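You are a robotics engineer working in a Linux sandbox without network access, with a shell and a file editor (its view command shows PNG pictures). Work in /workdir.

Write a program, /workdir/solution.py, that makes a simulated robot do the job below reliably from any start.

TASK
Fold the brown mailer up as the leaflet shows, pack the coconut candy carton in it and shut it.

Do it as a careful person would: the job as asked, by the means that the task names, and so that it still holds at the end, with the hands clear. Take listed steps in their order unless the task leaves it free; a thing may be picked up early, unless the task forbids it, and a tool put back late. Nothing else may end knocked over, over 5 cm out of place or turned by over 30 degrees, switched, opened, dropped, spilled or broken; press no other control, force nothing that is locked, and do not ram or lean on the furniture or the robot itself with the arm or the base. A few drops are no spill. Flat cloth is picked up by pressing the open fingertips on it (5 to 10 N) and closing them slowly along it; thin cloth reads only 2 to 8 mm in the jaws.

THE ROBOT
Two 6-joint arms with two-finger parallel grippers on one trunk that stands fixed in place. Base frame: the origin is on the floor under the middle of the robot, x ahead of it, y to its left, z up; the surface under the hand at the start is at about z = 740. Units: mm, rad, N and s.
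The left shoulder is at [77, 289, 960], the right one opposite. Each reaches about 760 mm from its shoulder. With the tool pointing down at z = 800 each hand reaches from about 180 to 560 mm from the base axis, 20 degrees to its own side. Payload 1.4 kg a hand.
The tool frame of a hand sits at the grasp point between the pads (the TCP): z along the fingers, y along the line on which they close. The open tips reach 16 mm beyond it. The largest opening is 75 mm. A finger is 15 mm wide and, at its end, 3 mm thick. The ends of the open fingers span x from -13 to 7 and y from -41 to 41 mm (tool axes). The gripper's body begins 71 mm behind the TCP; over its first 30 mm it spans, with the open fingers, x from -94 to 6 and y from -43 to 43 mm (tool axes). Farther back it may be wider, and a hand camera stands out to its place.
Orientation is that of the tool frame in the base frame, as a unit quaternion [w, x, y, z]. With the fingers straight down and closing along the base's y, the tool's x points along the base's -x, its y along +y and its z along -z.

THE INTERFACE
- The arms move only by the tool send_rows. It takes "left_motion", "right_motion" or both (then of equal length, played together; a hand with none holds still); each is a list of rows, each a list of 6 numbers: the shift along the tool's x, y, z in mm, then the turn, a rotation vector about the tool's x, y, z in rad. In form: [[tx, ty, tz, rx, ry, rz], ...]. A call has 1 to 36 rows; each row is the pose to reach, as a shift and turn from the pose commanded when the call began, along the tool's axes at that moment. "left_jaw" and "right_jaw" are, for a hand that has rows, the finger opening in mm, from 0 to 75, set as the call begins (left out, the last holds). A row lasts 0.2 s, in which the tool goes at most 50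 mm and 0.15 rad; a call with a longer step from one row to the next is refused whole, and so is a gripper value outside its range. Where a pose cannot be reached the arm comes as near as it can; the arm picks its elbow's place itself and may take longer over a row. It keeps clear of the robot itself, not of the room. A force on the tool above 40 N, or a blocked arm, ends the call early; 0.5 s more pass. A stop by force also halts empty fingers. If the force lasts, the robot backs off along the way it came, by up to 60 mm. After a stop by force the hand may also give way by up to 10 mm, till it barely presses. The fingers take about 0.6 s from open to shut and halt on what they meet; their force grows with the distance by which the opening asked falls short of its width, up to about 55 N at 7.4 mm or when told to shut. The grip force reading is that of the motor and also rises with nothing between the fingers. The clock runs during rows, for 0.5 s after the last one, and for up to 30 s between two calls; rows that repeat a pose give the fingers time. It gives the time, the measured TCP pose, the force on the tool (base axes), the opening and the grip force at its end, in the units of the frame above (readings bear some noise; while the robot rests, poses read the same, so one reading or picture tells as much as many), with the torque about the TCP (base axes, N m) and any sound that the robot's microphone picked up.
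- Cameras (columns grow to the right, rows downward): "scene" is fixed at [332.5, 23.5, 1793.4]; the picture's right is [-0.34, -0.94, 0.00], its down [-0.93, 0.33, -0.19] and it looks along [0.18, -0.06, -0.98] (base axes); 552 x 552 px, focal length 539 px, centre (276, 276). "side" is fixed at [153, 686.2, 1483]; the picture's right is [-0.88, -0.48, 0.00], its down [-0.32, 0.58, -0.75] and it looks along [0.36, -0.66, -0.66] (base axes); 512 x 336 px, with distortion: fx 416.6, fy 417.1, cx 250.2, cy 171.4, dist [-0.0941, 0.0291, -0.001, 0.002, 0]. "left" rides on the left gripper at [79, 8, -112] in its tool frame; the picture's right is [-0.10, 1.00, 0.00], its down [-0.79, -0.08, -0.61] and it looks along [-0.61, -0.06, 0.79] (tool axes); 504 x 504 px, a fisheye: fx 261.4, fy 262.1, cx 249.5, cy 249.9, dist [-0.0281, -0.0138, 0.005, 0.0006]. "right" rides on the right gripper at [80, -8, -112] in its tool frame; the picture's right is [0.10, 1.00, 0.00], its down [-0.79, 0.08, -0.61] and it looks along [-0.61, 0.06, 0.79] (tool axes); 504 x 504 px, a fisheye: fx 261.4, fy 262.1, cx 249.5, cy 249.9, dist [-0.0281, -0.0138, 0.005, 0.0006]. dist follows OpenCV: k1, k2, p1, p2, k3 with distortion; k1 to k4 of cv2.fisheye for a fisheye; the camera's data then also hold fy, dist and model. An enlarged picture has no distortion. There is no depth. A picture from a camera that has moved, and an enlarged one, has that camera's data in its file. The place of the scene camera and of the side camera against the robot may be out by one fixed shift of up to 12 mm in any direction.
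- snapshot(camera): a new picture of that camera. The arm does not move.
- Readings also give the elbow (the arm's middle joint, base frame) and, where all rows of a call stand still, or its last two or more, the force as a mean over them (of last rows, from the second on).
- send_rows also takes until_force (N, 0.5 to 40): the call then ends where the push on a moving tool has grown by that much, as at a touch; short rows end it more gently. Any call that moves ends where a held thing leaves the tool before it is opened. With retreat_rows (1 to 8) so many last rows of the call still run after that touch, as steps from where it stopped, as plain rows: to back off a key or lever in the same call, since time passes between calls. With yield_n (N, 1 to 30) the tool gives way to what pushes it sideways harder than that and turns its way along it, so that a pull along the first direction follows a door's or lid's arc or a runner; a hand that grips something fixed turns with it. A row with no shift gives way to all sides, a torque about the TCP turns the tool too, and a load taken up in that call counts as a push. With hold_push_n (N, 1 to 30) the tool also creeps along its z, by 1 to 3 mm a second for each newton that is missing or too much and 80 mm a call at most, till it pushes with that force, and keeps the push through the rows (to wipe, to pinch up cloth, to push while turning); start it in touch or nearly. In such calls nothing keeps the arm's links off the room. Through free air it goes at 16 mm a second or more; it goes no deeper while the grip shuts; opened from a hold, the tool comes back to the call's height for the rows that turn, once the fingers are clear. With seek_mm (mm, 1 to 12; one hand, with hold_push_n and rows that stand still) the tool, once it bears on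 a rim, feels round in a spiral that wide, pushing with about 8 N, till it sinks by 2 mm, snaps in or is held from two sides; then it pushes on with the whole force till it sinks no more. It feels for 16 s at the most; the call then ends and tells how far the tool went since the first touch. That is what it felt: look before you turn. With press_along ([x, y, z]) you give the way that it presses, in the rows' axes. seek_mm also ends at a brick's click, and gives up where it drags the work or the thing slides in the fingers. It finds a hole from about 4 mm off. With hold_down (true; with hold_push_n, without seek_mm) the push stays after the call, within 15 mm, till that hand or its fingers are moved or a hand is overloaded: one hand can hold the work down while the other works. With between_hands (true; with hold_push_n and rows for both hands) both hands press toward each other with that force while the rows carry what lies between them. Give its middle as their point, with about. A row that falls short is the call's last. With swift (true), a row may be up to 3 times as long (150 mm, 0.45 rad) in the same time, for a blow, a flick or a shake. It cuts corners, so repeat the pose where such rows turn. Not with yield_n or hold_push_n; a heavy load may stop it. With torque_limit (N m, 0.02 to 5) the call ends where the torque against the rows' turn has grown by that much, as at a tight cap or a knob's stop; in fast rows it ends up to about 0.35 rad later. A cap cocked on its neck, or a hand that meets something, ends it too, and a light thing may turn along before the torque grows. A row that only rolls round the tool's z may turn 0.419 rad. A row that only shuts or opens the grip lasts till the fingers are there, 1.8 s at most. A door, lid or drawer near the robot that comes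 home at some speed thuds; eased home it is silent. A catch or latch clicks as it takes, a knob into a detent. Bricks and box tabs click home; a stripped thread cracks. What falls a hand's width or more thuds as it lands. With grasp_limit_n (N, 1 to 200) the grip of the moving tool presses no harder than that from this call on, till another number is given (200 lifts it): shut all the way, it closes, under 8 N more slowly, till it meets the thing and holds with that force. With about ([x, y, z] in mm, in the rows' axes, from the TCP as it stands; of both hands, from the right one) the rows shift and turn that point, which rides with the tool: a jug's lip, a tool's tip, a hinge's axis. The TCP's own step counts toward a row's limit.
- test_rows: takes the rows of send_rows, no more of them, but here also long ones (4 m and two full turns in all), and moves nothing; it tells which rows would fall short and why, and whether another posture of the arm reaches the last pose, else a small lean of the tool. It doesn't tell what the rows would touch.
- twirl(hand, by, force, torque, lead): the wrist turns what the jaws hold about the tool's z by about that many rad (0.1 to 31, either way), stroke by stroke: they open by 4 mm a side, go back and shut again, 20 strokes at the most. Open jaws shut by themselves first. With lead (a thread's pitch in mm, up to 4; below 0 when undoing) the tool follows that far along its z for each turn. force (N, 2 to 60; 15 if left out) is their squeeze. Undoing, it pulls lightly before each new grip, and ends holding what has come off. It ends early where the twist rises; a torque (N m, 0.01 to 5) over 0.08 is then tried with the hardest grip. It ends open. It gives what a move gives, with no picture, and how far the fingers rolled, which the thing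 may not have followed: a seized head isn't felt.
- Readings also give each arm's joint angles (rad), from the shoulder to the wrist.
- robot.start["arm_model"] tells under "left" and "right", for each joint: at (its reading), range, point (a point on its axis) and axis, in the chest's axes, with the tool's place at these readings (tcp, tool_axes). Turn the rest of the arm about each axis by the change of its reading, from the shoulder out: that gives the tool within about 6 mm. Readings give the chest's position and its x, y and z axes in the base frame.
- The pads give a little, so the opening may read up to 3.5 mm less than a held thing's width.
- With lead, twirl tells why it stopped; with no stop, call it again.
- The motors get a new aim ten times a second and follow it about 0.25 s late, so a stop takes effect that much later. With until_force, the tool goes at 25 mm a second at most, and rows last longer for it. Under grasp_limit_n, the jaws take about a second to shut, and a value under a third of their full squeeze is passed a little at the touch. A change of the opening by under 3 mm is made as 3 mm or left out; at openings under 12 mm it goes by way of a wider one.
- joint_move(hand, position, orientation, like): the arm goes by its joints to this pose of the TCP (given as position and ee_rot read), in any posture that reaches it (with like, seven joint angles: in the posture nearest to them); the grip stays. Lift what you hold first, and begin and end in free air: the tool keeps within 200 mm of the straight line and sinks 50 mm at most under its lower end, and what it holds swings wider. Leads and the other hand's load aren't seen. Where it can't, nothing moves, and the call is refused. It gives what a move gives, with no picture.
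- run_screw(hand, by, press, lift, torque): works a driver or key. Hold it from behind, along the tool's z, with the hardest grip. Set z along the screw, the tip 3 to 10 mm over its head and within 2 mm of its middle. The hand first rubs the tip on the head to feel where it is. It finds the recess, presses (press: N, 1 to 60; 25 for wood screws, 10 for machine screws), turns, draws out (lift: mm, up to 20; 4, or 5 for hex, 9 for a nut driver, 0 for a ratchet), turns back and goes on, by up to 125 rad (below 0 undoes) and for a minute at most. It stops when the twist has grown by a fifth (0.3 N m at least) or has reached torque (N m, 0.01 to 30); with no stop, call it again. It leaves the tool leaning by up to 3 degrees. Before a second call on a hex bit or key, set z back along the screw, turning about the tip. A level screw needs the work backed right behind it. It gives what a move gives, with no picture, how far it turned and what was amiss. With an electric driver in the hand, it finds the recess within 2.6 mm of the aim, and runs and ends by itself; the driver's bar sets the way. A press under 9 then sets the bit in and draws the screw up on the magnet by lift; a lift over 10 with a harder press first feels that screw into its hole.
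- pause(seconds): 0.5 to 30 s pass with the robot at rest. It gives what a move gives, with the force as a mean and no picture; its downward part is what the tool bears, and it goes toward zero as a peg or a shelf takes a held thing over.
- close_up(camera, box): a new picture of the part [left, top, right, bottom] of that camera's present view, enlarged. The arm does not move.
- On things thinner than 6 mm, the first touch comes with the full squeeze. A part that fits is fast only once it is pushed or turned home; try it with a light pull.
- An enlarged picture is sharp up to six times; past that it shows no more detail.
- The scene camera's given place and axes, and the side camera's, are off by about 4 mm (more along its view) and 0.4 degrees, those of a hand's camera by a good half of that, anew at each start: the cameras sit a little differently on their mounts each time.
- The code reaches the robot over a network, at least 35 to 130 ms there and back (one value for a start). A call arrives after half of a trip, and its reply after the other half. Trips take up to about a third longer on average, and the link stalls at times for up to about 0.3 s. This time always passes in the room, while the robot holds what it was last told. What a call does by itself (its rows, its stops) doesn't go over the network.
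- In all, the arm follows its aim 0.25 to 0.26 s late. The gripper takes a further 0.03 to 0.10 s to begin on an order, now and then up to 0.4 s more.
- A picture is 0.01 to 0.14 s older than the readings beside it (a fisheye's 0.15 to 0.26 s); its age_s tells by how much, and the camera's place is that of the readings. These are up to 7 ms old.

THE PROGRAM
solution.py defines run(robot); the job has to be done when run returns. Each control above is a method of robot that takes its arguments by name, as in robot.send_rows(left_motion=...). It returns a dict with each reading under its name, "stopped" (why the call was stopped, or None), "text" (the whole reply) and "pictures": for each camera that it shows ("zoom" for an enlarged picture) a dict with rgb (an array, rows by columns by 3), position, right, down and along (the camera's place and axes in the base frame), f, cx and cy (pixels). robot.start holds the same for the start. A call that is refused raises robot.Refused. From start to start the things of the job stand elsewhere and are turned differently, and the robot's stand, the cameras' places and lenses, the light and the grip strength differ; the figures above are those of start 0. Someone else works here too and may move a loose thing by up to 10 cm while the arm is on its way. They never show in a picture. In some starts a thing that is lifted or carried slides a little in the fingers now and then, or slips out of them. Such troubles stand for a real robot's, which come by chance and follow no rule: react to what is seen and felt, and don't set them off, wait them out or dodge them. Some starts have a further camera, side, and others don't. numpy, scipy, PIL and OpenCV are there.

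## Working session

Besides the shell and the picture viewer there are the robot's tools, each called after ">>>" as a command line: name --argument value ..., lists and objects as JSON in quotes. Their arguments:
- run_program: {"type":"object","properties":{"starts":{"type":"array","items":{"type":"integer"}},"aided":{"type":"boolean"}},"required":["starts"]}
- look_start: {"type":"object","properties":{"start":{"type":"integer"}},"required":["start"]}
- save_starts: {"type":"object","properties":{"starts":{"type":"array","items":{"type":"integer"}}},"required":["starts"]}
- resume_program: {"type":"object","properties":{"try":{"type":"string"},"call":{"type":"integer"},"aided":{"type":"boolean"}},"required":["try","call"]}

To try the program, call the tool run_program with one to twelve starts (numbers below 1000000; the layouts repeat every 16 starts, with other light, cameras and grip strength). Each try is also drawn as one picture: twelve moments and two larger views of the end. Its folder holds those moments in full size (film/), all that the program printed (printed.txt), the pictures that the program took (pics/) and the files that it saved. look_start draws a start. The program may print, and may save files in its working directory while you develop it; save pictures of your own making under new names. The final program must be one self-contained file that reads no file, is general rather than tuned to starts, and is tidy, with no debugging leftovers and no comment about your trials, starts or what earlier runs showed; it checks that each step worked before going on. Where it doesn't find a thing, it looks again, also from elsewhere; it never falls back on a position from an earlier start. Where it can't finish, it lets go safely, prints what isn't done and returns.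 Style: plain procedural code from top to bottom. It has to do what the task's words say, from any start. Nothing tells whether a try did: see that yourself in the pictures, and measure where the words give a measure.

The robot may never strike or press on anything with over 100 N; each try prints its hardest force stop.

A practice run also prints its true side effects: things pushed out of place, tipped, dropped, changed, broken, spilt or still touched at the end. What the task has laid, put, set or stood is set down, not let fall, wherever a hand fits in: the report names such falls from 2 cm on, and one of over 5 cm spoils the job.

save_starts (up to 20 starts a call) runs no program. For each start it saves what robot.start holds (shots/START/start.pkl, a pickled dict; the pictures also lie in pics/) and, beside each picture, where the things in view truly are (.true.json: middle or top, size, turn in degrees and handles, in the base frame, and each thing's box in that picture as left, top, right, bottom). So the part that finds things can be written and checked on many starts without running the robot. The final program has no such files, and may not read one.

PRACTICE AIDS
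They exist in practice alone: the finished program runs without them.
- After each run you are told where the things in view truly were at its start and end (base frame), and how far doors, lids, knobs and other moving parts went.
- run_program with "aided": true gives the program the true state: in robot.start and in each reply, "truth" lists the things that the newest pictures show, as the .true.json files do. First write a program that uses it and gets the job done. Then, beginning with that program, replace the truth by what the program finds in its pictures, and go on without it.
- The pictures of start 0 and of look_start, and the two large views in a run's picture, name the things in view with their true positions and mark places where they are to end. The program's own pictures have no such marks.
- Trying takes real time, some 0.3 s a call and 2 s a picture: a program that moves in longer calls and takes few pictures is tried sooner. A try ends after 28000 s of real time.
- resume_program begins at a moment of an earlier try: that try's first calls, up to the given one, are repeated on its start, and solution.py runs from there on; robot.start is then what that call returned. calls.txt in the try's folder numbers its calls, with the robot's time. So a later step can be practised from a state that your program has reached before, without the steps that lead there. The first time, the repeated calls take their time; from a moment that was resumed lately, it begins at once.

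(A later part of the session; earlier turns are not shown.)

```bash
cd /workdir && cat src/25_blank.py src/30_see.py src/35_find.py
```

```text
# ---------------------------------------------------------------- the mailer's shape
# The mailer's frame: origin on the table under the middle of its floor, x to its right, y toward the lid, z up.
# A panel is its parent, a point on its crease, the way it points from there, and its outline in the flat blank.

BOARD = 3.0
HALF_OUTLINE = [
    (0, -105.3), (5.3, -106.8), (9.2, -110.7), (10.6, -116), (89.5, -116), (91, -114), (119, -112.3), (143.7, -98.5),
    (143.7, -66), (139.5, -61.8), (139.5, -60), (150.7, -60), (151, -56), (212.2, -52.8), (212.2, -43), (215.3, -40),
    (215.3, -21), (212.2, -18.5), (212.2, 18.5), (215.3, 21), (215.3, 40), (212.2, 43), (212.2, 52.8), (151, 56),
    (150.7, 60), (139.5, 60), (139.5, 61.8), (143.7, 66), (143.7, 98.5), (119, 112.3), (91, 114), (89, 117), (89, 120),
    (96.5, 124), (104.5, 130.5), (114, 142), (126, 161), (130, 167.5), (130, 205.7), (82.5, 223.3), (82, 230), (77, 231),
    (77, 259), (75.5, 267), (70.5, 275), (63.5, 279.5), (55.5, 281.3), (0, 281.3)]


def whole(half):
    return np.array(half + [(-x, y) for x, y in half[::-1] if x], float)


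def make_panels():
    ear = [(89.9, 61.8), (139.5, 61.8), (143.7, 66), (143.7, 98.5), (119, 112.3), (89.9, 114)]
    panels = {"floor": (None, (0, 0), (0, 1), whole([(93.2, -59), (93.2, 59)])),
              "front": ("floor", (0, -59), (0, -1), whole(HALF_OUTLINE[:4] + [(89.9, -116), (89.9, -59)])),
              "back": ("floor", (0, 59), (0, 1), whole([(89.9, 59), (89.9, 117)])),
              "lid": ("back", (0, 117), (0, 1), whole([(82, 117), (82, 231.5)])),
              "tuck": ("lid", (0, 231.5), (0, 1), whole([(77, 231.5)] + HALF_OUTLINE[-6:-1]))}
    for hand in HANDS:
        for name, parent, x, outline in (
                ("front ear", "front", 89.9, [(x, -y) for x, y in ear[::-1]]), ("back ear", "back", 89.9, ear),
                ("outer", "floor", 93.2, [(93.2, -59.5), (151.4, -60), (151.4, 60), (93.2, 59.5)]),
                ("top", hand + " outer", 151.4, [(151.4, -56), (158.2, -55.6), (158.2, 55.6), (151.4, 56)]),
                ("inner", hand + " top", 158.2, [(158.2, -55.6)] + HALF_OUTLINE[13:23] + [(158.2, 55.6)]),
                ("wing", "lid", 82, [(82, 119)] + HALF_OUTLINE[32:39] + [(82, 223.3)])):
            s = -SIDE[hand]
            panels[hand + " " + name] = (parent, (s * x, 0), (s, 0), (np.array(outline) * (s, 1))[::s])
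    return panels


OUTLINE = whole(HALF_OUTLINE)
PANELS = make_panels()


def panel_poses(box, folds):
    """For each panel, what takes it from the flat blank to its place, given the creases' angles in degrees."""
    poses = {}
    for name, (parent, (x, y), (u, v), _) in PANELS.items():
        R, hinge = turn(np.radians(folds.get(name, 0)) * np.array([v, -u, 0])), np.array([x, y, BOARD / 2])
        poses[name] = poses[parent] @ frame(hinge - R @ hinge, R) if parent else box
    return poses


def along_edges(polygon, step):
    """Points along a polygon's longer edges, with the edges' directions."""
    points, ways = [], []
    for a, b in zip(polygon, np.roll(polygon, -1, 0)):
        length = np.linalg.norm(b - a)
        if length >= 7:
            way = (b - a) / length
            for s in np.linspace(2, length - 2, max(1, int((length - 3) / step)) + 2)[1:-1]:
                points.append(a + way * s)
                ways.append(way)
    return np.array(points), np.array(ways)


# ---------------------------------------------------------------- pictures

def camera_pose(picture):
    axes = np.array([picture["right"], picture["down"], picture["along"]]).T
    return frame(picture["position"], Rotation.from_matrix(axes).as_matrix())


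def project(picture, T, points):
    """Pixels (column, row) of points, for a camera at pose T."""
    d = (points - T[:3, 3]) @ T[:3, :3]
    if picture.get("model") == "fisheye":
        r = np.hypot(d[..., 0], d[..., 1]) + 1e-9
        a, k = np.arctan2(r, d[..., 2]), picture["dist"]
        s = a * (1 + a ** 2 * (k[0] + a ** 2 * (k[1] + a ** 2 * (k[2] + a ** 2 * k[3])))) / r
        x, y = d[..., 0] * s, d[..., 1] * s
    else:
        z = np.maximum(d[..., 2], 1e-3)
        x, y = d[..., 0] / z, d[..., 1] / z
        if picture.get("model") == "radial":
            k1, k2, p1, p2, k3 = picture["dist"]
            r2 = np.minimum(x * x + y * y, 2.0)
            s = 1 + r2 * (k1 + r2 * (k2 + r2 * k3))
            x, y = x * s + 2 * p1 * x * y + p2 * (r2 + 2 * x * x), y * s + p1 * (r2 + 2 * y * y) + 2 * p2 * x * y
    return np.stack([picture["cx"] + picture["f"] * x, picture["cy"] + picture.get("fy", picture["f"]) * y], -1) - 0.5


HAND_BALLS = np.array([(x, y, -96, 33) for x in (-70, -18) for y in (-20, 20)] + [(-44, 0, z, 40) for z in (-135, -170, -205)])
FINGER_BALLS = np.array([(0, 2, -4, 8), (-4, 3, -14, 12), (-11, 4, -27, 17), (-22, 5, -44, 24), (-35, 6, -62, 30)])
CAMERA_BALLS = np.array([(80, 0, -128, 24), (55, 0, -142, 14), (30, 0, -153, 14), (5, 0, -164, 14)])


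def arm_balls(hand, T, own):
    """Balls (x, y, z, radius) that cover a hand at T; unless its own camera asks, also the arm and that camera."""
    fingers = FINGER_BALLS + (0, S["reply"][hand + "_finger_gap"] / 2, 0, 0)
    balls = np.vstack([HAND_BALLS, fingers, fingers * (1, -1, 1, 1)] + [CAMERA_BALLS] * (not own))
    balls = np.c_[carry(T, balls[:, :3]), balls[:, 3]]
    if own:
        return balls
    joints = chain(S["arm"][hand], angles(hand))[1]
    return np.vstack([balls] + [np.c_[np.linspace(joints[i], joints[i + 1], n), np.full(n, 48)] for i, n in ((1, 8), (2, 8), (3, 3))])


def behind_arms(picture, points):
    """Which points the robot hides from the picture's camera."""
    eye = picture["pose"][:3, 3]
    far = np.linalg.norm(points - eye, axis=-1)
    rays, hidden = (points - eye) / far[..., None], np.zeros(far.shape, bool)
    for ball in picture["balls"]:
        along = rays @ (ball[:3] - eye)
        hidden |= (along > 0) & (along < far + ball[3]) & (np.sum((ball[:3] - eye) ** 2) - along ** 2 < ball[3] ** 2)
    return hidden


def camera_of(hand):
    arm = S["arm"][hand]
    return tip_pose(arm, angles(hand) - PLAY * S["lead"][hand]) @ arm["camera"]


def placed(picture, camera):
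    """The picture with its camera's true pose, and with where the arms were."""
    pose = camera_of(camera) if camera in HANDS else S["scene"] @ camera_pose(picture)
    return dict(picture, pose=pose, balls=np.vstack([arm_balls(h, tip(h), h == camera) for h in HANDS]))


def look(camera):
    if camera in HANDS:
        rest()
    return placed(S["robot"].snapshot(camera=camera)["pictures"][camera], camera)


def look_closer(p, mm):
    """The scene camera's enlarged picture of what lies within so many mm of a point; None where that is out of its view."""
    whole = S["robot"].start["pictures"]["scene"]
    pose, size = S["scene"] @ camera_pose(whole), np.array(whole["rgb"].shape[1::-1])
    middle, half = project(whole, pose, p), mm * whole["f"] / np.linalg.norm(p - pose[:3, 3])
    low, high = np.clip(middle - half, 0, size), np.clip(middle + half, 0, size)
    if (high - low).min() < half / 2:
        return None
    return placed(S["robot"].close_up(camera="scene", box=[int(v) for v in (*low, *high)])["pictures"]["zoom"], "scene")


def sample(image, pixels):
    return ndimage.map_coordinates(image, [pixels[..., 1], pixels[..., 0]], order=1, mode="nearest")


def redness(picture):
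    """Above zero on brown board, below on the green table."""
    rgb = cv2.GaussianBlur(picture["rgb"].astype(np.float32), (0, 0), 0.6)
    return (rgb[..., 0] - rgb[..., 1]) / (rgb.sum(-1) + 30)


def find_edges(picture, red, T, points, outward, reach):
    """Search across projected edges for the step from board to table. Gives where found, the normals, and which."""
    pixels = project(picture, T, points)
    way = project(picture, T, points + np.cross([0, 0, 1], outward)) - pixels
    normal = np.stack([way[:, 1], -way[:, 0]], 1) / (np.linalg.norm(way, axis=1)[:, None] + 1e-9)
    normal *= np.sign(np.sum(normal * (project(picture, T, points + outward) - pixels), 1))[:, None]
    steps = np.arange(-reach - 3, reach + 3.01, 0.5)
    v = sample(red, pixels[:, None] + normal[:, None] * steps[None, :, None])
    drop = v[:, 2:-6] - v[:, 6:-2]
    best = np.where((v[:, :-8] > 0.02) & (v[:, 8:] < -0.03), drop, 0)
    i, k = np.arange(len(v)), best.argmax(1)
    inside = ((pixels > 3) & (pixels < np.array(red.shape[::-1]) - 4)).all(1)
    found = (best[i, k] > 0.05) & inside & (k > 0) & (k < best.shape[1] - 1)
    k = np.clip(k, 1, best.shape[1] - 2)
    a, b, c = drop[i, k - 1], drop[i, k], drop[i, k + 1]
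    at = steps[4:-4][k] + 0.5 * np.clip(0.5 * (a - c) / np.minimum(a - 2 * b + c, -1e-9), -1, 1)
    return pixels + normal * (at[:, None] - 0.33), normal, found


def nudged(T, x):
    return frame(T[:3, 3] + x[:3], turn(x[3:] / 200) @ T[:3, :3])


def fit_camera(picture, T, reaches, trust=0.005):
    """The camera's pose in the frame of the flat blank, from a guess T, and how firmly the picture fixes it."""
    flat, ways = along_edges(OUTLINE, 4)
    outward = np.c_[ways[:, 1], -ways[:, 0], np.zeros(len(ways))]
    points = np.c_[flat, np.full(len(flat), BOARD / 2)] + 0.45 * outward
    red, x = redness(picture), np.zeros(6)
    for reach in reaches:
        seen, normal, found = find_edges(picture, red, nudged(T, x), points, outward, reach)

        def misses(v):
            across = np.sum((project(picture, nudged(T, v), points[found]) - seen[found]) * normal[found], 1)
            return np.r_[across, v * (0.1 if reach > 10 else trust)]

        fit = least_squares(misses, x, loss="cauchy", f_scale=max(0.5, reach / 5))
        x = fit.x
    good = int(np.sum(np.abs(fit.fun[:-6]) < 0.7))
    if good < 50 or good < 0.75 * found.sum():
        return None
    spread = 0.6 ** 2 * np.linalg.inv(fit.jac.T @ fit.jac) + np.diag([0.35, 0.35, 0.35, 0.3, 0.3, 0.3]) ** 2
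    return nudged(T, x), np.linalg.cholesky(np.linalg.inv(spread)).T


FINGERTIPS = np.array([[5.0, -39, 0], [5.0, 39, 0]])


def find_fingertips(pictures, camera):
    """The pixels of the open fingers' tips, which stand dark against whatever the hand has looked at."""
    bright = np.max([cv2.GaussianBlur(p["rgb"].max(-1).astype(np.float32), (0, 0), 0.5) for p in pictures], 0)
    out = []
    for u, v in project(pictures[0], camera, FINGERTIPS):
        du, dv = np.meshgrid(np.arange(-12, 12, 0.25), np.arange(-12, 14, 0.25))
        patch = sample(bright, np.stack([u + du, v + dv], -1))
        dark = patch < (np.percentile(patch, 3) + np.median(patch[:12])) / 2
        top = int(np.argmax(dark.sum(1) >= 6))
        out.append((u + du[top:top + 8][dark[top:top + 8]].mean(), v + dv[top, 0]))
    return np.array(out)


# ---------------------------------------------------------------- finding the blank, the table's edge and the carton

CARTON = np.array([110.0, 52.0, 32.0])


def from_above(picture, image, middle, half, mm, z):
    """What the picture shows of a level plane, as a square map whose rows follow x; NaN where it shows nothing."""
    steps = np.arange(-half, half + 0.1, mm)
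    grid = np.stack(np.broadcast_arrays(middle[0] + steps[:, None], middle[1] + steps, z), -1)
    pixels = project(picture, picture["pose"], grid).astype(np.float32)
    shown = cv2.remap(image, pixels[..., 0], pixels[..., 1], cv2.INTER_LINEAR, borderValue=np.nan)
    return np.where(behind_arms(picture, grid), np.float32(np.nan), shown)


def stencil(polygon, yaw, mm):
    """A polygon, turned, as a map with the origin in its middle."""
    half = int(np.linalg.norm(polygon, axis=1).max() / mm) + 6
    corners = (polygon @ about("z", yaw)[:2, :2].T / mm + half) * 4 + 1.5
    fine = cv2.fillPoly(np.zeros((8 * half + 4,) * 2, np.float32), [np.round(corners[:, ::-1]).astype(np.int32)], 1)
    return cv2.resize(fine, None, fx=0.25, fy=0.25, interpolation=cv2.INTER_AREA)


def spread(image, weights):
    return cv2.filter2D(image, -1, weights / weights.sum(), borderType=cv2.BORDER_CONSTANT)


def best_place(scores, yaws, middle, half, mm):
    k, i, j = np.unravel_index(np.argmax(scores), np.shape(scores))
    return flat_pose(middle[0] - half + i * mm, middle[1] - half + j * mm, yaws[k], S["table"]), scores[k][i, j]


def find_blank(picture):
    """The flat blank's rough pose: board inside its outline, table all round it."""
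    middle, half, mm, yaws = (470, 80), 550, 5, np.arange(-180, 180, 4)
    lit = picture["rgb"].max(-1) > 50
    board = np.nan_to_num(from_above(picture, np.clip(15 * redness(picture), -1, 1) * lit, middle, half, mm, S["table"]))
    scores = []
    for yaw in yaws:
        inside = stencil(OUTLINE - (0, 70), yaw, mm)
        scores.append(spread(board, inside) - spread(board, cv2.dilate(inside, np.ones((7, 7))) - inside))
    T, score = best_place(scores, yaws, middle, half, mm)
    return T @ frame((0, -70, 0)) if score > 0.7 else None


def find_table_edge(picture):
    """The x at which the green table begins."""
    green = from_above(picture, redness(picture), (400, 0), 400, 4, S["table"]) < -0.04
    width = cv2.morphologyEx(green.astype(np.uint8), cv2.MORPH_OPEN, np.ones((5, 5))).sum(1)
    return 4.0 * np.argmax(width >= 15)


def edge_maps(picture):
    """For twelve directions, how clearly an edge runs that way at each pixel (0 to 1): sharp, and widened for a rough search."""
    if "edges" not in picture:
        image = cv2.GaussianBlur(np.log(picture["rgb"].astype(np.float32) + 15), (0, 0), 0.8)
        gx, gy = (cv2.Sobel(image, -1, *d, scale=1 / 8) for d in ((1, 0), (0, 1)))
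        xx, xy, yy = (cv2.GaussianBlur((a * b).sum(-1), (0, 0), 0.6) for a, b in ((gx, gx), (gx, gy), (gy, gy)))
        sharp = []
        for c, s, _ in (heading(15 * k) for k in range(12)):
            across, along = (np.sqrt(np.abs(v)) for v in (xx * s * s - 2 * xy * c * s + yy * c * c, xx * c * c + 2 * xy * c * s + yy * s * s))
            sharp.append(across / (across + along + 0.07))
        picture["edges"] = np.array([sharp, [cv2.GaussianBlur(cv2.dilate(m, np.ones((3, 3))), (0, 0), 1.5) for m in sharp]])
    return picture["edges"]


def edge_votes(picture, points, ways, rough=False):
    """How well the picture bears out an edge at each point: above zero for, below against, zero where it is out of view."""
    maps = edge_maps(picture)[int(rough)]
    pixels = project(picture, picture["pose"], points)
    way = project(picture, picture["pose"], points + ways) - pixels
    k = np.round(np.arctan2(way[..., 1], way[..., 0]) * 12 / np.pi).astype(int) % 12
    u, v = np.moveaxis(np.round(pixels).astype(int), -1, 0)
    inside = (u >= 0) & (v >= 0) & (u < maps.shape[2]) & (v < maps.shape[1])
    return (maps[k, v * inside, u * inside] - 0.25) * inside * np.minimum(1, 2 * np.linalg.norm(way, axis=-1))


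def slide_edges(T, views, mm, step, degrees, rough=False):
    """Shift and turn the pose T till its edges fit best. A view is a picture with the edges that show in it, in T's frame."""
    shifts = np.arange(-mm, mm + 0.01, step)
    shifts = np.stack(np.meshgrid(shifts, shifts, 0), -1).reshape(-1, 1, 3)
    found = []
    for angle in degrees:
        turned = T @ frame(R=about("z", angle))
        votes = sum(edge_votes(picture, carry(turned, points) + shifts, ways @ turned[:3, :3].T, rough).sum(1) for picture, points, ways in views)
        found.append((votes.max(), angle, frame(turned[:3, 3] + shifts[votes.argmax(), 0], turned[:3, :3])))
    votes, _, T = max(found)
    return T, votes / max(1, sum(len(points) for _, points, _ in views))


def carton_view(picture, T):
    """The carton's edges that show in the picture."""
    eye, points, ways = carry(inverse(T), picture["pose"][:3, 3]), [], []
    middle = CARTON * UP / 2
    for axis in range(3):
        for a, b in ((-1, -1), (-1, 1), (1, -1), (1, 1)):
            corner = np.roll((0, a, b), axis)
            if np.any(corner * (eye - middle - corner * CARTON / 2) > 0):
                for s in np.arange(3 - CARTON[axis] / 2, CARTON[axis] / 2 - 2, 5):
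                    points.append(middle + corner * CARTON / 2 + s * np.eye(3)[axis])
                    ways.append(np.eye(3)[axis])
    shown = ~behind_arms(picture, carry(T, points))
    return picture, np.array(points)[shown], np.array(ways)[shown]


def fit_carton(picture, T):
    for mm, step, degrees, rough in ((30, 3, range(-12, 13, 4), True), (4, 1, range(-4, 5), False)):
        T, votes = slide_edges(T, [carton_view(picture, T)], mm, step, degrees, rough)
    return T, votes


def find_carton(picture, middle, half):
    """Look for a rectangle like the carton's top that is brighter than what lies beyond each side, then fit its edges."""
    mm, yaws, (a, b), scores = 3, np.arange(0, 180, 6), CARTON[:2] / 2, []
    image = np.where(picture["rgb"].max(-1) > 20, np.log(picture["rgb"].min(-1).astype(np.float32) + 20), np.float32(np.nan))
    bright = from_above(picture, image, middle, half, mm, S["table"] + CARTON[2])
    seen, bright = np.isfinite(bright).astype(np.float32), np.nan_to_num(bright)
    too_far = np.abs(middle[0] + np.arange(-half, half + 0.1, mm)[:, None] - 490) > 290

    def mean(yaw, x0, x1, y0, y1):
        weights = stencil(np.array([(x0, y0), (x1, y0), (x1, y1), (x0, y1)]), yaw, mm)
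        share = spread(seen, weights)
        return np.where(share > 0.4, spread(bright, weights) / (share + 1e-3), np.nan)

    for yaw in yaws:
        face = mean(yaw, -a, a, -b, b)
        steps = [face - mean(yaw, *strip) for s in (-1, 1) for strip in ((s * a, s * (a + 15), -b, b), (-a, a, s * b, s * (b + 15)))]
        scores.append(np.nan_to_num(np.min(steps, 0) + np.mean(steps, 0) - 3 * np.maximum(0, np.log(150) - face)) * ~too_far)
    T, score = best_place(scores, yaws, middle, half, mm)
    T, votes = fit_carton(picture, T)
    note("carton score %.2f %.2f" % (score, votes))
    return T if score > 0.4 and votes > 0.23 else None
```

```bash
cd /workdir && cat src/37_mailer.py src/40_calib.py src/50_carton.py
```

```text
# ---------------------------------------------------------------- finding the partly folded mailer

NAMES = list(PANELS)
SWEEP = {"front": (0, 100), "back": (0, 100), "lid": (-25, 95), "tuck": (0, 115), "ear": (-30, 110), "outer": (0, 92),
         "top": (0, 100), "inner": (0, 110), "wing": (0, 115)}


def make_chart():
    """A map of the flat blank, one cell a millimetre, that holds each cell's panel number, or -1."""
    chart = np.full((600, 600), -1, np.float32)
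    for k, name in enumerate(NAMES):
        cv2.fillPoly(chart, [np.round((PANELS[name][3][:, ::-1] + 300) * 16).astype(np.int32)], k, shift=4)
    return chart.astype(int)


CHART = make_chart()


def panel_at(points):
    i, j = np.moveaxis(np.clip(np.round(points[..., :2]) + 300, 0, 599).astype(int), -1, 0)
    return CHART[i, j]


def make_marks():
    """Points along the panels' edges, as rows of panel number, point, direction and whether the edge is its crease."""
    marks = []
    for k, (parent, corner, out, outline) in enumerate(PANELS.values()):
        points, ways = along_edges(outline, 6)
        beyond = panel_at(points + 1.4 * ways[:, ::-1] * (1, -1))
        for p, way, other in zip(points, ways, beyond):
            if other < 0 or PANELS[NAMES[other]][0] != NAMES[k]:
                marks.append((k, *p, BOARD / 2, *way, 0, parent is not None and abs((p - corner) @ out) < 0.5))
    return np.array(marks)


def make_faces():
    """Points well inside the panels, as rows of panel number and point."""
    grid = np.mgrid[-204:205:12, -108:280:12, :1].reshape(3, -1).T + BOARD / 2 * UP
    inner = cv2.erode((CHART >= 0).astype(np.uint8), np.ones((9, 9)))[tuple((grid[:, :2] + 300).astype(int).T)] > 0
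    return np.c_[panel_at(grid), grid][inner]


MARKS, FACES = make_marks(), make_faces()


def posed(poses, rows):
    T = poses[rows[:, 0].astype(int)]
    return np.einsum("nij,nj->ni", T[:, :3, :3], rows[:, 1:4]) + T[:, :3, 3]


def pose_stack(box, folds):
    return np.array(list(panel_poses(box, folds).values()))


def shown_marks(picture, poses, folds):
    """The marks that the picture should show, with their places and directions."""
    bent = np.array([abs(folds.get(name, 0)) > 25 for name in NAMES])
    marks = MARKS[(MARKS[:, 7] == 0) | bent[MARKS[:, 0].astype(int)]]
    points, eye = posed(poses, marks), picture["pose"][:3, 3]
    eyes = np.einsum("kji,kj->ki", poses[:, :3, :3], eye - poses[:, :3, 3])[:, None]
    rays = (points - eye) @ poses[:, :3, :3]
    share = (BOARD / 2 - eyes[..., 2]) / (rays[..., 2] + 1e-9)
    hit = panel_at(eyes + share[..., None] * rays) == np.arange(len(NAMES))[:, None]
    covered = (hit & (share > 0) & (share < 1 - 2.5 / np.linalg.norm(points - eye, axis=1))).any(0)
    shown = ~covered & ~behind_arms(picture, points)
    marks = marks[shown]
    return marks, points[shown], np.einsum("nij,nj->ni", poses[marks[:, 0].astype(int), :3, :3], marks[:, 4:7])


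def mailer_score(pictures, box, folds, rough=False):
    """How well the pictures show this mailer: its edges count for it, table that shows through its faces against it."""
    poses, score, count = pose_stack(box, folds), 0, 1
    for picture in pictures:
        _, points, ways = shown_marks(picture, poses, folds)
        green = sample(picture["green"], project(picture, picture["pose"], posed(poses, FACES)))
        score, count = score + edge_votes(picture, points, ways, rough).sum() - 0.5 * green.sum(), count + len(points)
    return score, score / count


def slide_mailer(pictures, box, folds, mm, step, degrees):
    poses, views = pose_stack(box, folds), []
    for picture in pictures:
        _, points, ways = shown_marks(picture, poses, folds)
        views.append((picture, carry(inverse(box), points[::2]), ways[::2] @ box[:3, :3]))
    return slide_edges(box, views, mm, step, degrees, True)[0]


def scan_crease(pictures, box, folds, name):
    low, high = SWEEP[name.split()[-1]]
    options = [dict(folds, **{name: a}) for a in np.arange(low, high + 1, 2.5)]
    if name == "lid" and folds["lid"] > 30:
        options += [dict(option, tuck=a) for option in options for a in (50, 65)]
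    return max(options, key=lambda f: mailer_score(pictures, box, f, True)[0] - 3 * min(1, abs(f[name] - folds[name]) / 20))


def refine_mailer(pictures, box, folds, names):
    """Draw the model's edges onto the nearest edges of the pictures."""
    def model(x):
        return box @ flat_pose(x[0], x[1], x[2] / 2, 0), dict(folds, **{n: folds[n] + a for n, a in zip(names, x[3:])})

    x = np.zeros(3 + len(names))
    for reach in (6, 4, 2.5):
        poses, targets, steps = pose_stack(*model(x)), [], np.arange(-reach, reach + 0.1, 0.5)
        for picture in pictures:
            marks, points, ways = shown_marks(picture, poses, model(x)[1])
            pixels = project(picture, picture["pose"], points)
            way = project(picture, picture["pose"], points + ways) - pixels
            normal = way[:, ::-1] * (-1, 1) / (np.linalg.norm(way, axis=1)[:, None] + 1e-9)
            spots = pixels[:, None] + normal[:, None] * steps[:, None]
            k = np.round(np.arctan2(way[:, 1], way[:, 0]) * 12 / np.pi) % 12 + np.zeros((len(steps), 1))
            clear = ndimage.map_coordinates(edge_maps(picture)[0], [k.T, spots[..., 1], spots[..., 0]], order=1)
            best = (clear - 0.15 * (steps / reach) ** 2).argmax(1)
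            weight = np.clip(clear.max(1) - 0.2, 0, 0.4) * 2.5 * np.minimum(1, 2 * np.linalg.norm(way, axis=1))
            targets.append((picture, marks, pixels + normal * steps[best, None], normal * weight[:, None]))

        def misses(v):
            poses = pose_stack(*model(v))
            return np.concatenate([np.sum((project(p, p["pose"], posed(poses, marks)) - seen) * normal, 1)
                                   for p, marks, seen, normal in targets] + [0.15 * v])

        x = least_squares(misses, x, loss="cauchy", f_scale=reach / 3, max_nfev=5).x
    return model(x)


def fit_mailer(pictures, box, folds, worked, loose, wide=False):
    """The mailer's pose and creases from a guess of them; the worked creases may be anywhere, the loose ones a little off."""
    for picture in pictures:
        picture["green"] = ((redness(picture) < -0.05) & (picture["rgb"].max(-1) > 45)).astype(np.float32)
    if wide:
        box = slide_mailer(pictures, box, folds, 120, 5, range(-30, 31, 5))
    for mm, step, degrees in ((21, 3, range(-8, 9, 2)), (6, 2, range(-2, 3))):
        box = slide_mailer(pictures, box, folds, mm, step, degrees)
        for name in worked:
            folds = scan_crease(pictures, box, folds, name)
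        box, folds = refine_mailer(pictures, box, folds, loose)
    return box, folds, mailer_score(pictures, box, folds)[1]


def see_mailer(hand, *worked):
    """Find the mailer anew with that hand's camera and the scene camera; the named creases have just been worked on."""
    unseen = S["locked"] | {f"{OTHER[hand]} {wall} ear" for wall in ("front", "back")}
    if S["folds"]["back"] > 45:
        worked += ("lid" if "back" in S["locked"] else "back",)
    loose = [n for n in NAMES if n in worked or (n not in unseen and (abs(S["folds"][n]) > 4 or n in ("front", "back", "lid")))]
    for wide in (False, True, True):
        pictures = [p for p in (look(hand), look_closer(carry(S["box"], (0, 50, 30)), 290)) if p]
        box, folds, fit = fit_mailer(pictures, S["box"], S["folds"], loose if wide else list(dict.fromkeys(worked)), loose, wide)
        record(hand, pictures, worked, loose, box, folds, fit)
        if fit > 0.21:
            S["box"], S["folds"] = box, folds
            return
    raise Stopped("the mailer was not seen")


# ---------------------------------------------------------------- calibration of the arms

ERRORS = np.r_[np.full(6, np.radians(2.0)), np.radians([0.1, 0.15, 0.3]), 3, 3, 3, np.radians([0.7, 0.7, 0.3]),
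               3, 2, 3, np.radians([0.5, 0.5, 1.0]), 2, 2, 2, np.radians([0.25, 0.25, 0.25])]
PLAY = np.radians(0.14)


def with_errors(arm, x):
    """The arm as it would be with these errors of its joints, its foot, its hand and its camera's mount."""
    e, foot = x * ERRORS, frame(arm["point"][0])
    return dict(arm, offset=e[:6], sag=e[6:9], foot=foot @ frame(e[9:12], turn(e[12:15])) @ inverse(foot),
                tip=arm["tip"] @ frame(e[15:18], turn(e[18:21])), camera=arm["camera"] @ frame(e[21:24], turn(e[24:27])))


def fit_arms():
    """Fit both arms' errors, and each place where the blank has lain, to the hand cameras' views of it."""
    plain = {h: make_arm(S["robot"].start, h) for h in HANDS}
    n = len(ERRORS)

    def blank_at(x, k):
        own = x[2 * n + 1 + 3 * k:]
        return S["blanks"][k] @ flat_pose(15 * own[0], 15 * own[1], 4 * own[2], 2 * x[2 * n])

    def misses_of(hand, x):
        arm, out = with_errors(plain[hand], x[:n] if hand == "left" else x[n:2 * n]), []
        blanks = [inverse(blank_at(x, k)) for k in range(len(S["blanks"]))]
        for k, q, T, weight in S["views"][hand]:
            C = blanks[k] @ tip_pose(arm, q) @ arm["camera"]
            out.append(weight @ np.r_[C[:3, 3] - T[:3, 3], 200 * unturn(C[:3, :3] @ T[:3, :3].T)])
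        picture, pixels = S["tips"][hand]
        out.append((project(picture, arm["camera"], FINGERTIPS) - pixels).ravel() / 0.5)
        return np.concatenate(out)

    fit = least_squares(lambda x: np.concatenate([misses_of(h, x) for h in HANDS] + [x]),
                        np.zeros(2 * n + 1 + 3 * len(S["blanks"])), loss="soft_l1", f_scale=2.5, max_nfev=15)
    for i, hand in enumerate(HANDS):
        S["arm"][hand] = with_errors(plain[hand], fit.x[i * n:(i + 1) * n])
    S["box"] = blank_at(fit.x, len(S["blanks"]) - 1)
    S["table"] = S["box"][2, 3]
    note("calibrated %.2f" % np.sqrt(np.mean(fit.fun ** 2)), [len(v) for v in S["views"].values()], S["box"][:3, 3], round(yaw_of(S["box"]), 1), fit.x[:2 * n])
    return np.median(np.abs(fit.fun)) < 1.5


def viewpoints(hand, count):
    """A tour of postures, as varied as those of the work, from which the hand's camera sees much of the blank."""
    chance, found, picture = np.random.default_rng(len(S["blanks"])), [], S["robot"].start["pictures"][hand]
    outline = carry(S["box"], np.insert(along_edges(OUTLINE, 20)[0], 2, BOARD, 1))
    for _ in range(3000):
        p = chance.uniform((290, -90, 80), (min(S["edge"] + 290, 530), 270, 160)) * (1, SIDE[hand], 1) + S["table"] * UP
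        toward = toward_shoulder(hand, p)
        T = frame(p, attitude(toward + chance.uniform(-75, 75), chance.uniform(0, 60), toward + chance.uniform(-105, 105)))
        view = {"pose": T @ S["arm"][hand]["camera"], "balls": arm_balls(hand, T, True)}
        seen = (np.abs(project(picture, view["pose"], outline) - 250) < 240).all(1) & ~behind_arms(view, outline)
        q = posture(hand, T) if seen.mean() > 0.45 and clearance(T) > 58 else None
        found += [] if q is None else [q]
        if len(found) == 4 * count:
            break
    chosen, tour = [S["aim"][hand]], [S["aim"][hand]]
    for _ in range(min(count, len(found))):
        chosen.append(max(found, key=lambda q: min(np.linalg.norm(q - c) for c in chosen)))
    while len(tour) < len(chosen):
        tour.append(min((q for q in chosen if not any(q is t for t in tour)), key=lambda q: np.abs(q - tour[-1]).max()))
    return tour[1:]


def view_blank(hand, count):
    """Look at the flat blank from that many postures, and keep where the camera was in each."""
    pictures, views = [], []
    for q in viewpoints(hand, count):
        swing(**{hand: q})
        pictures.append(look(hand))
        fitted = fit_camera(pictures[-1], inverse(S["box"]) @ pictures[-1]["pose"], (30, 20, 12, 6, 3, 3))
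        if fitted:
            views.append((len(S["blanks"]), angles(hand) - PLAY * S["lead"][hand], *fitted))
    step_aside(hand)
    if views:
        S["tips"][hand] = pictures[0], find_fingertips(pictures, S["arm"][hand]["camera"])
    return views


def survey():
    """Find the flat blank with the scene camera; gives that camera's picture of it, and its pose against the blank."""
    for _ in range(3):
        picture = look("scene")
        S["box"] = find_blank(picture)
        if S["box"] is not None:
            close = look_closer(carry(S["box"], BLANK_MIDDLE), 270)
            fitted = fit_camera(close, inverse(S["box"]) @ close["pose"], (20, 12, 6, 3, 3), 0.05)
            if fitted:
                S.setdefault("edge", find_table_edge(picture))
                return close, fitted[0]
        rest(2)
    raise Failed("the flat mailer was not found")


def calibrate(count):
    """Learn the errors of the arms and of the scene camera from the flat blank, which has to lie still meanwhile."""
    step_aside(*HANDS)
    after = survey()[1]
    for _ in range(3):
        before, blank = after, S["box"]
        views = {h: view_blank(h, count) for h in HANDS}
        picture, after = survey()
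        corners = np.insert(OUTLINE, 2, 0, 1)
        moved = np.abs(project(picture, after, corners) - project(picture, before, corners)).max()
        note("moved %.1f" % moved)
        if moved > 4 or min(len(v) for v in views.values()) < count / 2:
            continue
        S["blanks"].append(blank)
        for hand in HANDS:
            S["views"][hand] += views[hand]
        if fit_arms():
            S["scene"] = S["box"] @ after @ inverse(camera_pose(picture))
            return
    raise Failed("the arms could not be calibrated")


# ---------------------------------------------------------------- the carton

CARTON_WEIGHT = 1.5 * UP


def search_carton():
    """Find the carton anywhere on the table: with the scene camera, else with the hands' cameras from high up."""
    step_aside(*HANDS)
    carton = find_carton(look("scene"), (480, -80), 430)
    for hand, x, y in (("right", 380, -330), ("right", 400, -120), ("right", 520, -150), ("left", 500, 120), ("left", 380, 250)):
        if carton is not None:
            break
        swing(**{hand: posture(hand, easy_pose(hand, np.array([x, y, S["table"] + 270]), 30, 0))})
        carton = find_carton(look(hand), (480, -80), 430)
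        step_aside(hand)
    if carton is None:
        raise Failed("the carton was not found")
    return carton


def grasp_of(carton, leans):
    """A grip across the carton that the right hand can reach: its pose against the carton, and that of the first touch."""
    for skew in (0, 12, -12):
        for lean in leans:
            for end in sorted((0, 180), key=lambda e: abs(wrap(yaw_of(carton) + e + 160))):
                held, first = (flat_pose(0, 0, end, 15) @ frame(R=attitude(a, lean, a)) for a in (0, skew))
                if all(posture("right", raised(carton @ first, z)) is not None for z in (0, 90)):
                    return held, first
    return None


def drag_carton(carton):
    """Draw a carton that lies too far off toward the right shoulder, with the fingertips pressed on its top."""
    way = heading(toward_shoulder("right", carton[:3, 3]))
    p = carry(carton, (25 * np.sign(way @ carton[:3, 0]), 0, CARTON[2]))
    for elbow, hand, lean in [(e, h, a) for e in (55, 45, 35) for h in HANDS[::-1] for a in (35, 45, 55, 62)]:
        if all(posture(hand, easy_pose(hand, p + z * UP, lean, 90), elbow) is not None for z in (0, 35)):
            swing(75, **{hand: posture(hand, easy_pose(hand, p + 60 * way + 110 * UP, lean, 90), 20)})
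            seen = find_carton(look(hand), carton[:2, 3], 190)
            note("drag", elbow, hand, lean, carton[:3, 3], None if seen is None else seen[:3, 3])
            if seen is not None and apart(seen, carton)[0] < 20:
                p += seen[:3, 3] - carton[:3, 3]
                T, end = easy_pose(hand, p, lean, 90), easy_pose(hand, p + 100 * way, lean, 90)
                glide(hand, raised(T, 35), jaw=0)
                press_on(hand, T, 6.5)
                note("pressed", tip(hand)[:3, 3] - p, S["reply"][hand + "_wrist_force"])
                glide(hand, (T, 3 * way - 6.5 * UP), (end, 3 * way - 6.5 * UP), end, raised(end, 130), mm=8)
            return
    raise Failed("the carton lies out of reach")


def holds_carton():
    return CARTON[1] - 6 < S["reply"]["right_finger_gap"] < CARTON[1] + 7


def grip_carton(T):
    """Come down round the carton and grip it gently; tells whether it is in the fingers."""
    glide("right", raised(T, 35))
    settle("right", 1.5)
    glide("right", T, mm=12)
    settle("right", 2)
    glide("right", *[T] * 6, jaw=0, grasp_limit_n=10)
    note("gripped %.1f" % S["reply"]["right_finger_gap"], "right")
    return holds_carton()


def release_carton(jaw=75):
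    T = aim("right")
    glide("right", T, T, T, jaw=jaw, grasp_limit_n=200)
    glide("right", raised(T, 90), mm=20)
    S["way back"] = []


def pick_carton(leans):
    """Grip the carton, looking for it anew unless it is where it was last seen. Gives the fingertips' pose against it."""
    for _ in range(10):
        carton = search_carton() if S["carton"] is None else S["carton"]
        S["carton"] = None
        if in_mailer(carton):
            return None
        grasp = grasp_of(carton, leans)
        if grasp is None:
            drag_carton(carton)
            continue
        swing(75, right=posture("right", raised(carton @ grasp[1], 90)))
        settle("right", 2)
        seen = find_carton(look("right"), carton[:2, 3], 190)
        note("carton", None if seen is None else seen[:3, 3], carry(TRUE["gauge"], TRUE["carton"]["centre"]) if "carton" in TRUE else "")
        if seen is None:
            continue
        seen = seen @ flat_pose(0, 0, 180 * (seen[:3, 0] @ carton[:3, 0] < 0), 0)
        if apart(seen, carton)[0] > 15 or apart(seen, carton)[1] > 0.15:
            S["carton"] = seen
        elif grip_carton(seen @ grasp[1]):
            S["way back"] = [aim("right")]
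            return grasp[0]
        else:
            release_carton()
    raise Failed("the carton could not be picked up")


def carry_carton(*poses):
    """Carry the carton through these fingertip poses."""
    glide("right", *[(T, CARTON_WEIGHT) for T in poses], mm=20, degrees=5)
    S["way back"] += poses
    if not holds_carton():
        S["way back"] = []
        raise Stopped("the carton slipped out of the fingers")


def park_carton():
    """Put the carton down at the right, out of the way of the folding."""
    spot = flat_pose(np.clip(S["edge"] + 110, 350, 445), -430, 0, S["table"])
    grasp = pick_carton((0, 15, 30, 40, 48))
    start, goal = aim("right"), spot @ frame((0, 0, 15), about("z", 180 - yaw_of(grasp)) @ grasp[:3, :3])
    via = frame((min(start[0, 3], goal[0, 3] + 60), start[1, 3], goal[2, 3]), blend(start, goal, 0.4)[:3, :3])
    carry_carton(raised(start, 18), raised(via, 18), raised(goal, 18))
    glide("right", raised(goal, -2), mm=5)
    release_carton()
    S["carton"] = spot


def in_mailer(carton):
    return "back" in S["locked"] and np.all(np.abs(carry(inverse(S["box"]), carton[:3, 3])[:2]) < (60, 45))


def packing_pose(x, y, level):
    return S["box"] @ frame((x, y, 6), about("x", 7)) @ frame((0, 0, 15), level)


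def lay_in(level):
    goal = packing_pose(0, 2, level)
    carry_carton(raised(goal, 10))
    settle("right", 2)
    glide("right", raised(goal, -2), mm=5)
    release_carton(63)
    glide("right", shifted(goal, "right", 100, -30, 110))


def pack_carton():
    """Lay the carton in the middle of the mailer, where the lid's wings and tuck pass it."""
    hold_at(0)
    let_go()
    grasp = pick_carton((33, 20, 42))
    if grasp is not None:
        start, level = aim("right"), about("z", -yaw_of(grasp)) @ grasp[:3, :3]
        wide = shifted(packing_pose(0, 2, level), "right", 250, -30, 0)
        carry_carton(raised(start, 15), frame(start[:3, 3] + (0, 60, 15), blend(start, wide, 0.3)[:3, :3]), raised(wide, 12))
        inspect("left")
        goal = packing_pose(0, 2, level)
        carry_carton(shifted(goal, "right", 200, -20, 72), shifted(goal, "right", 60, -15, 72), raised(goal, 68))
        settle("right", 2)
        lay_in(level)
    for _ in range(3):
        inspect("right")
        carton = find_carton(look_closer(S["box"][:3, 3], 200), S["box"][:2, 3], 120)
        if carton is None or not in_mailer(carton):
            raise Stopped("the carton is not in the mailer")
        carton, level = inverse(S["box"]) @ carton, attitude(0, 33, 0)
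        note("packed", carton[:3, 3], round(yaw_of(carton)))
        if abs(carton[0, 3]) < 13 and carton[1, 3] > -14 and abs(carton[1, 0]) < 0.2:
            return
        T = packing_pose(carton[0, 3], np.clip(carton[1, 3], -16, 8), level)
        glide("right", shifted(T, "right", 100, -30, 110), raised(T, 68), jaw=70)
        if grip_carton(T):
            lay_in(level)
        else:
            release_carton(63)
    raise Failed("the carton would not lie in the middle of the mailer")
```

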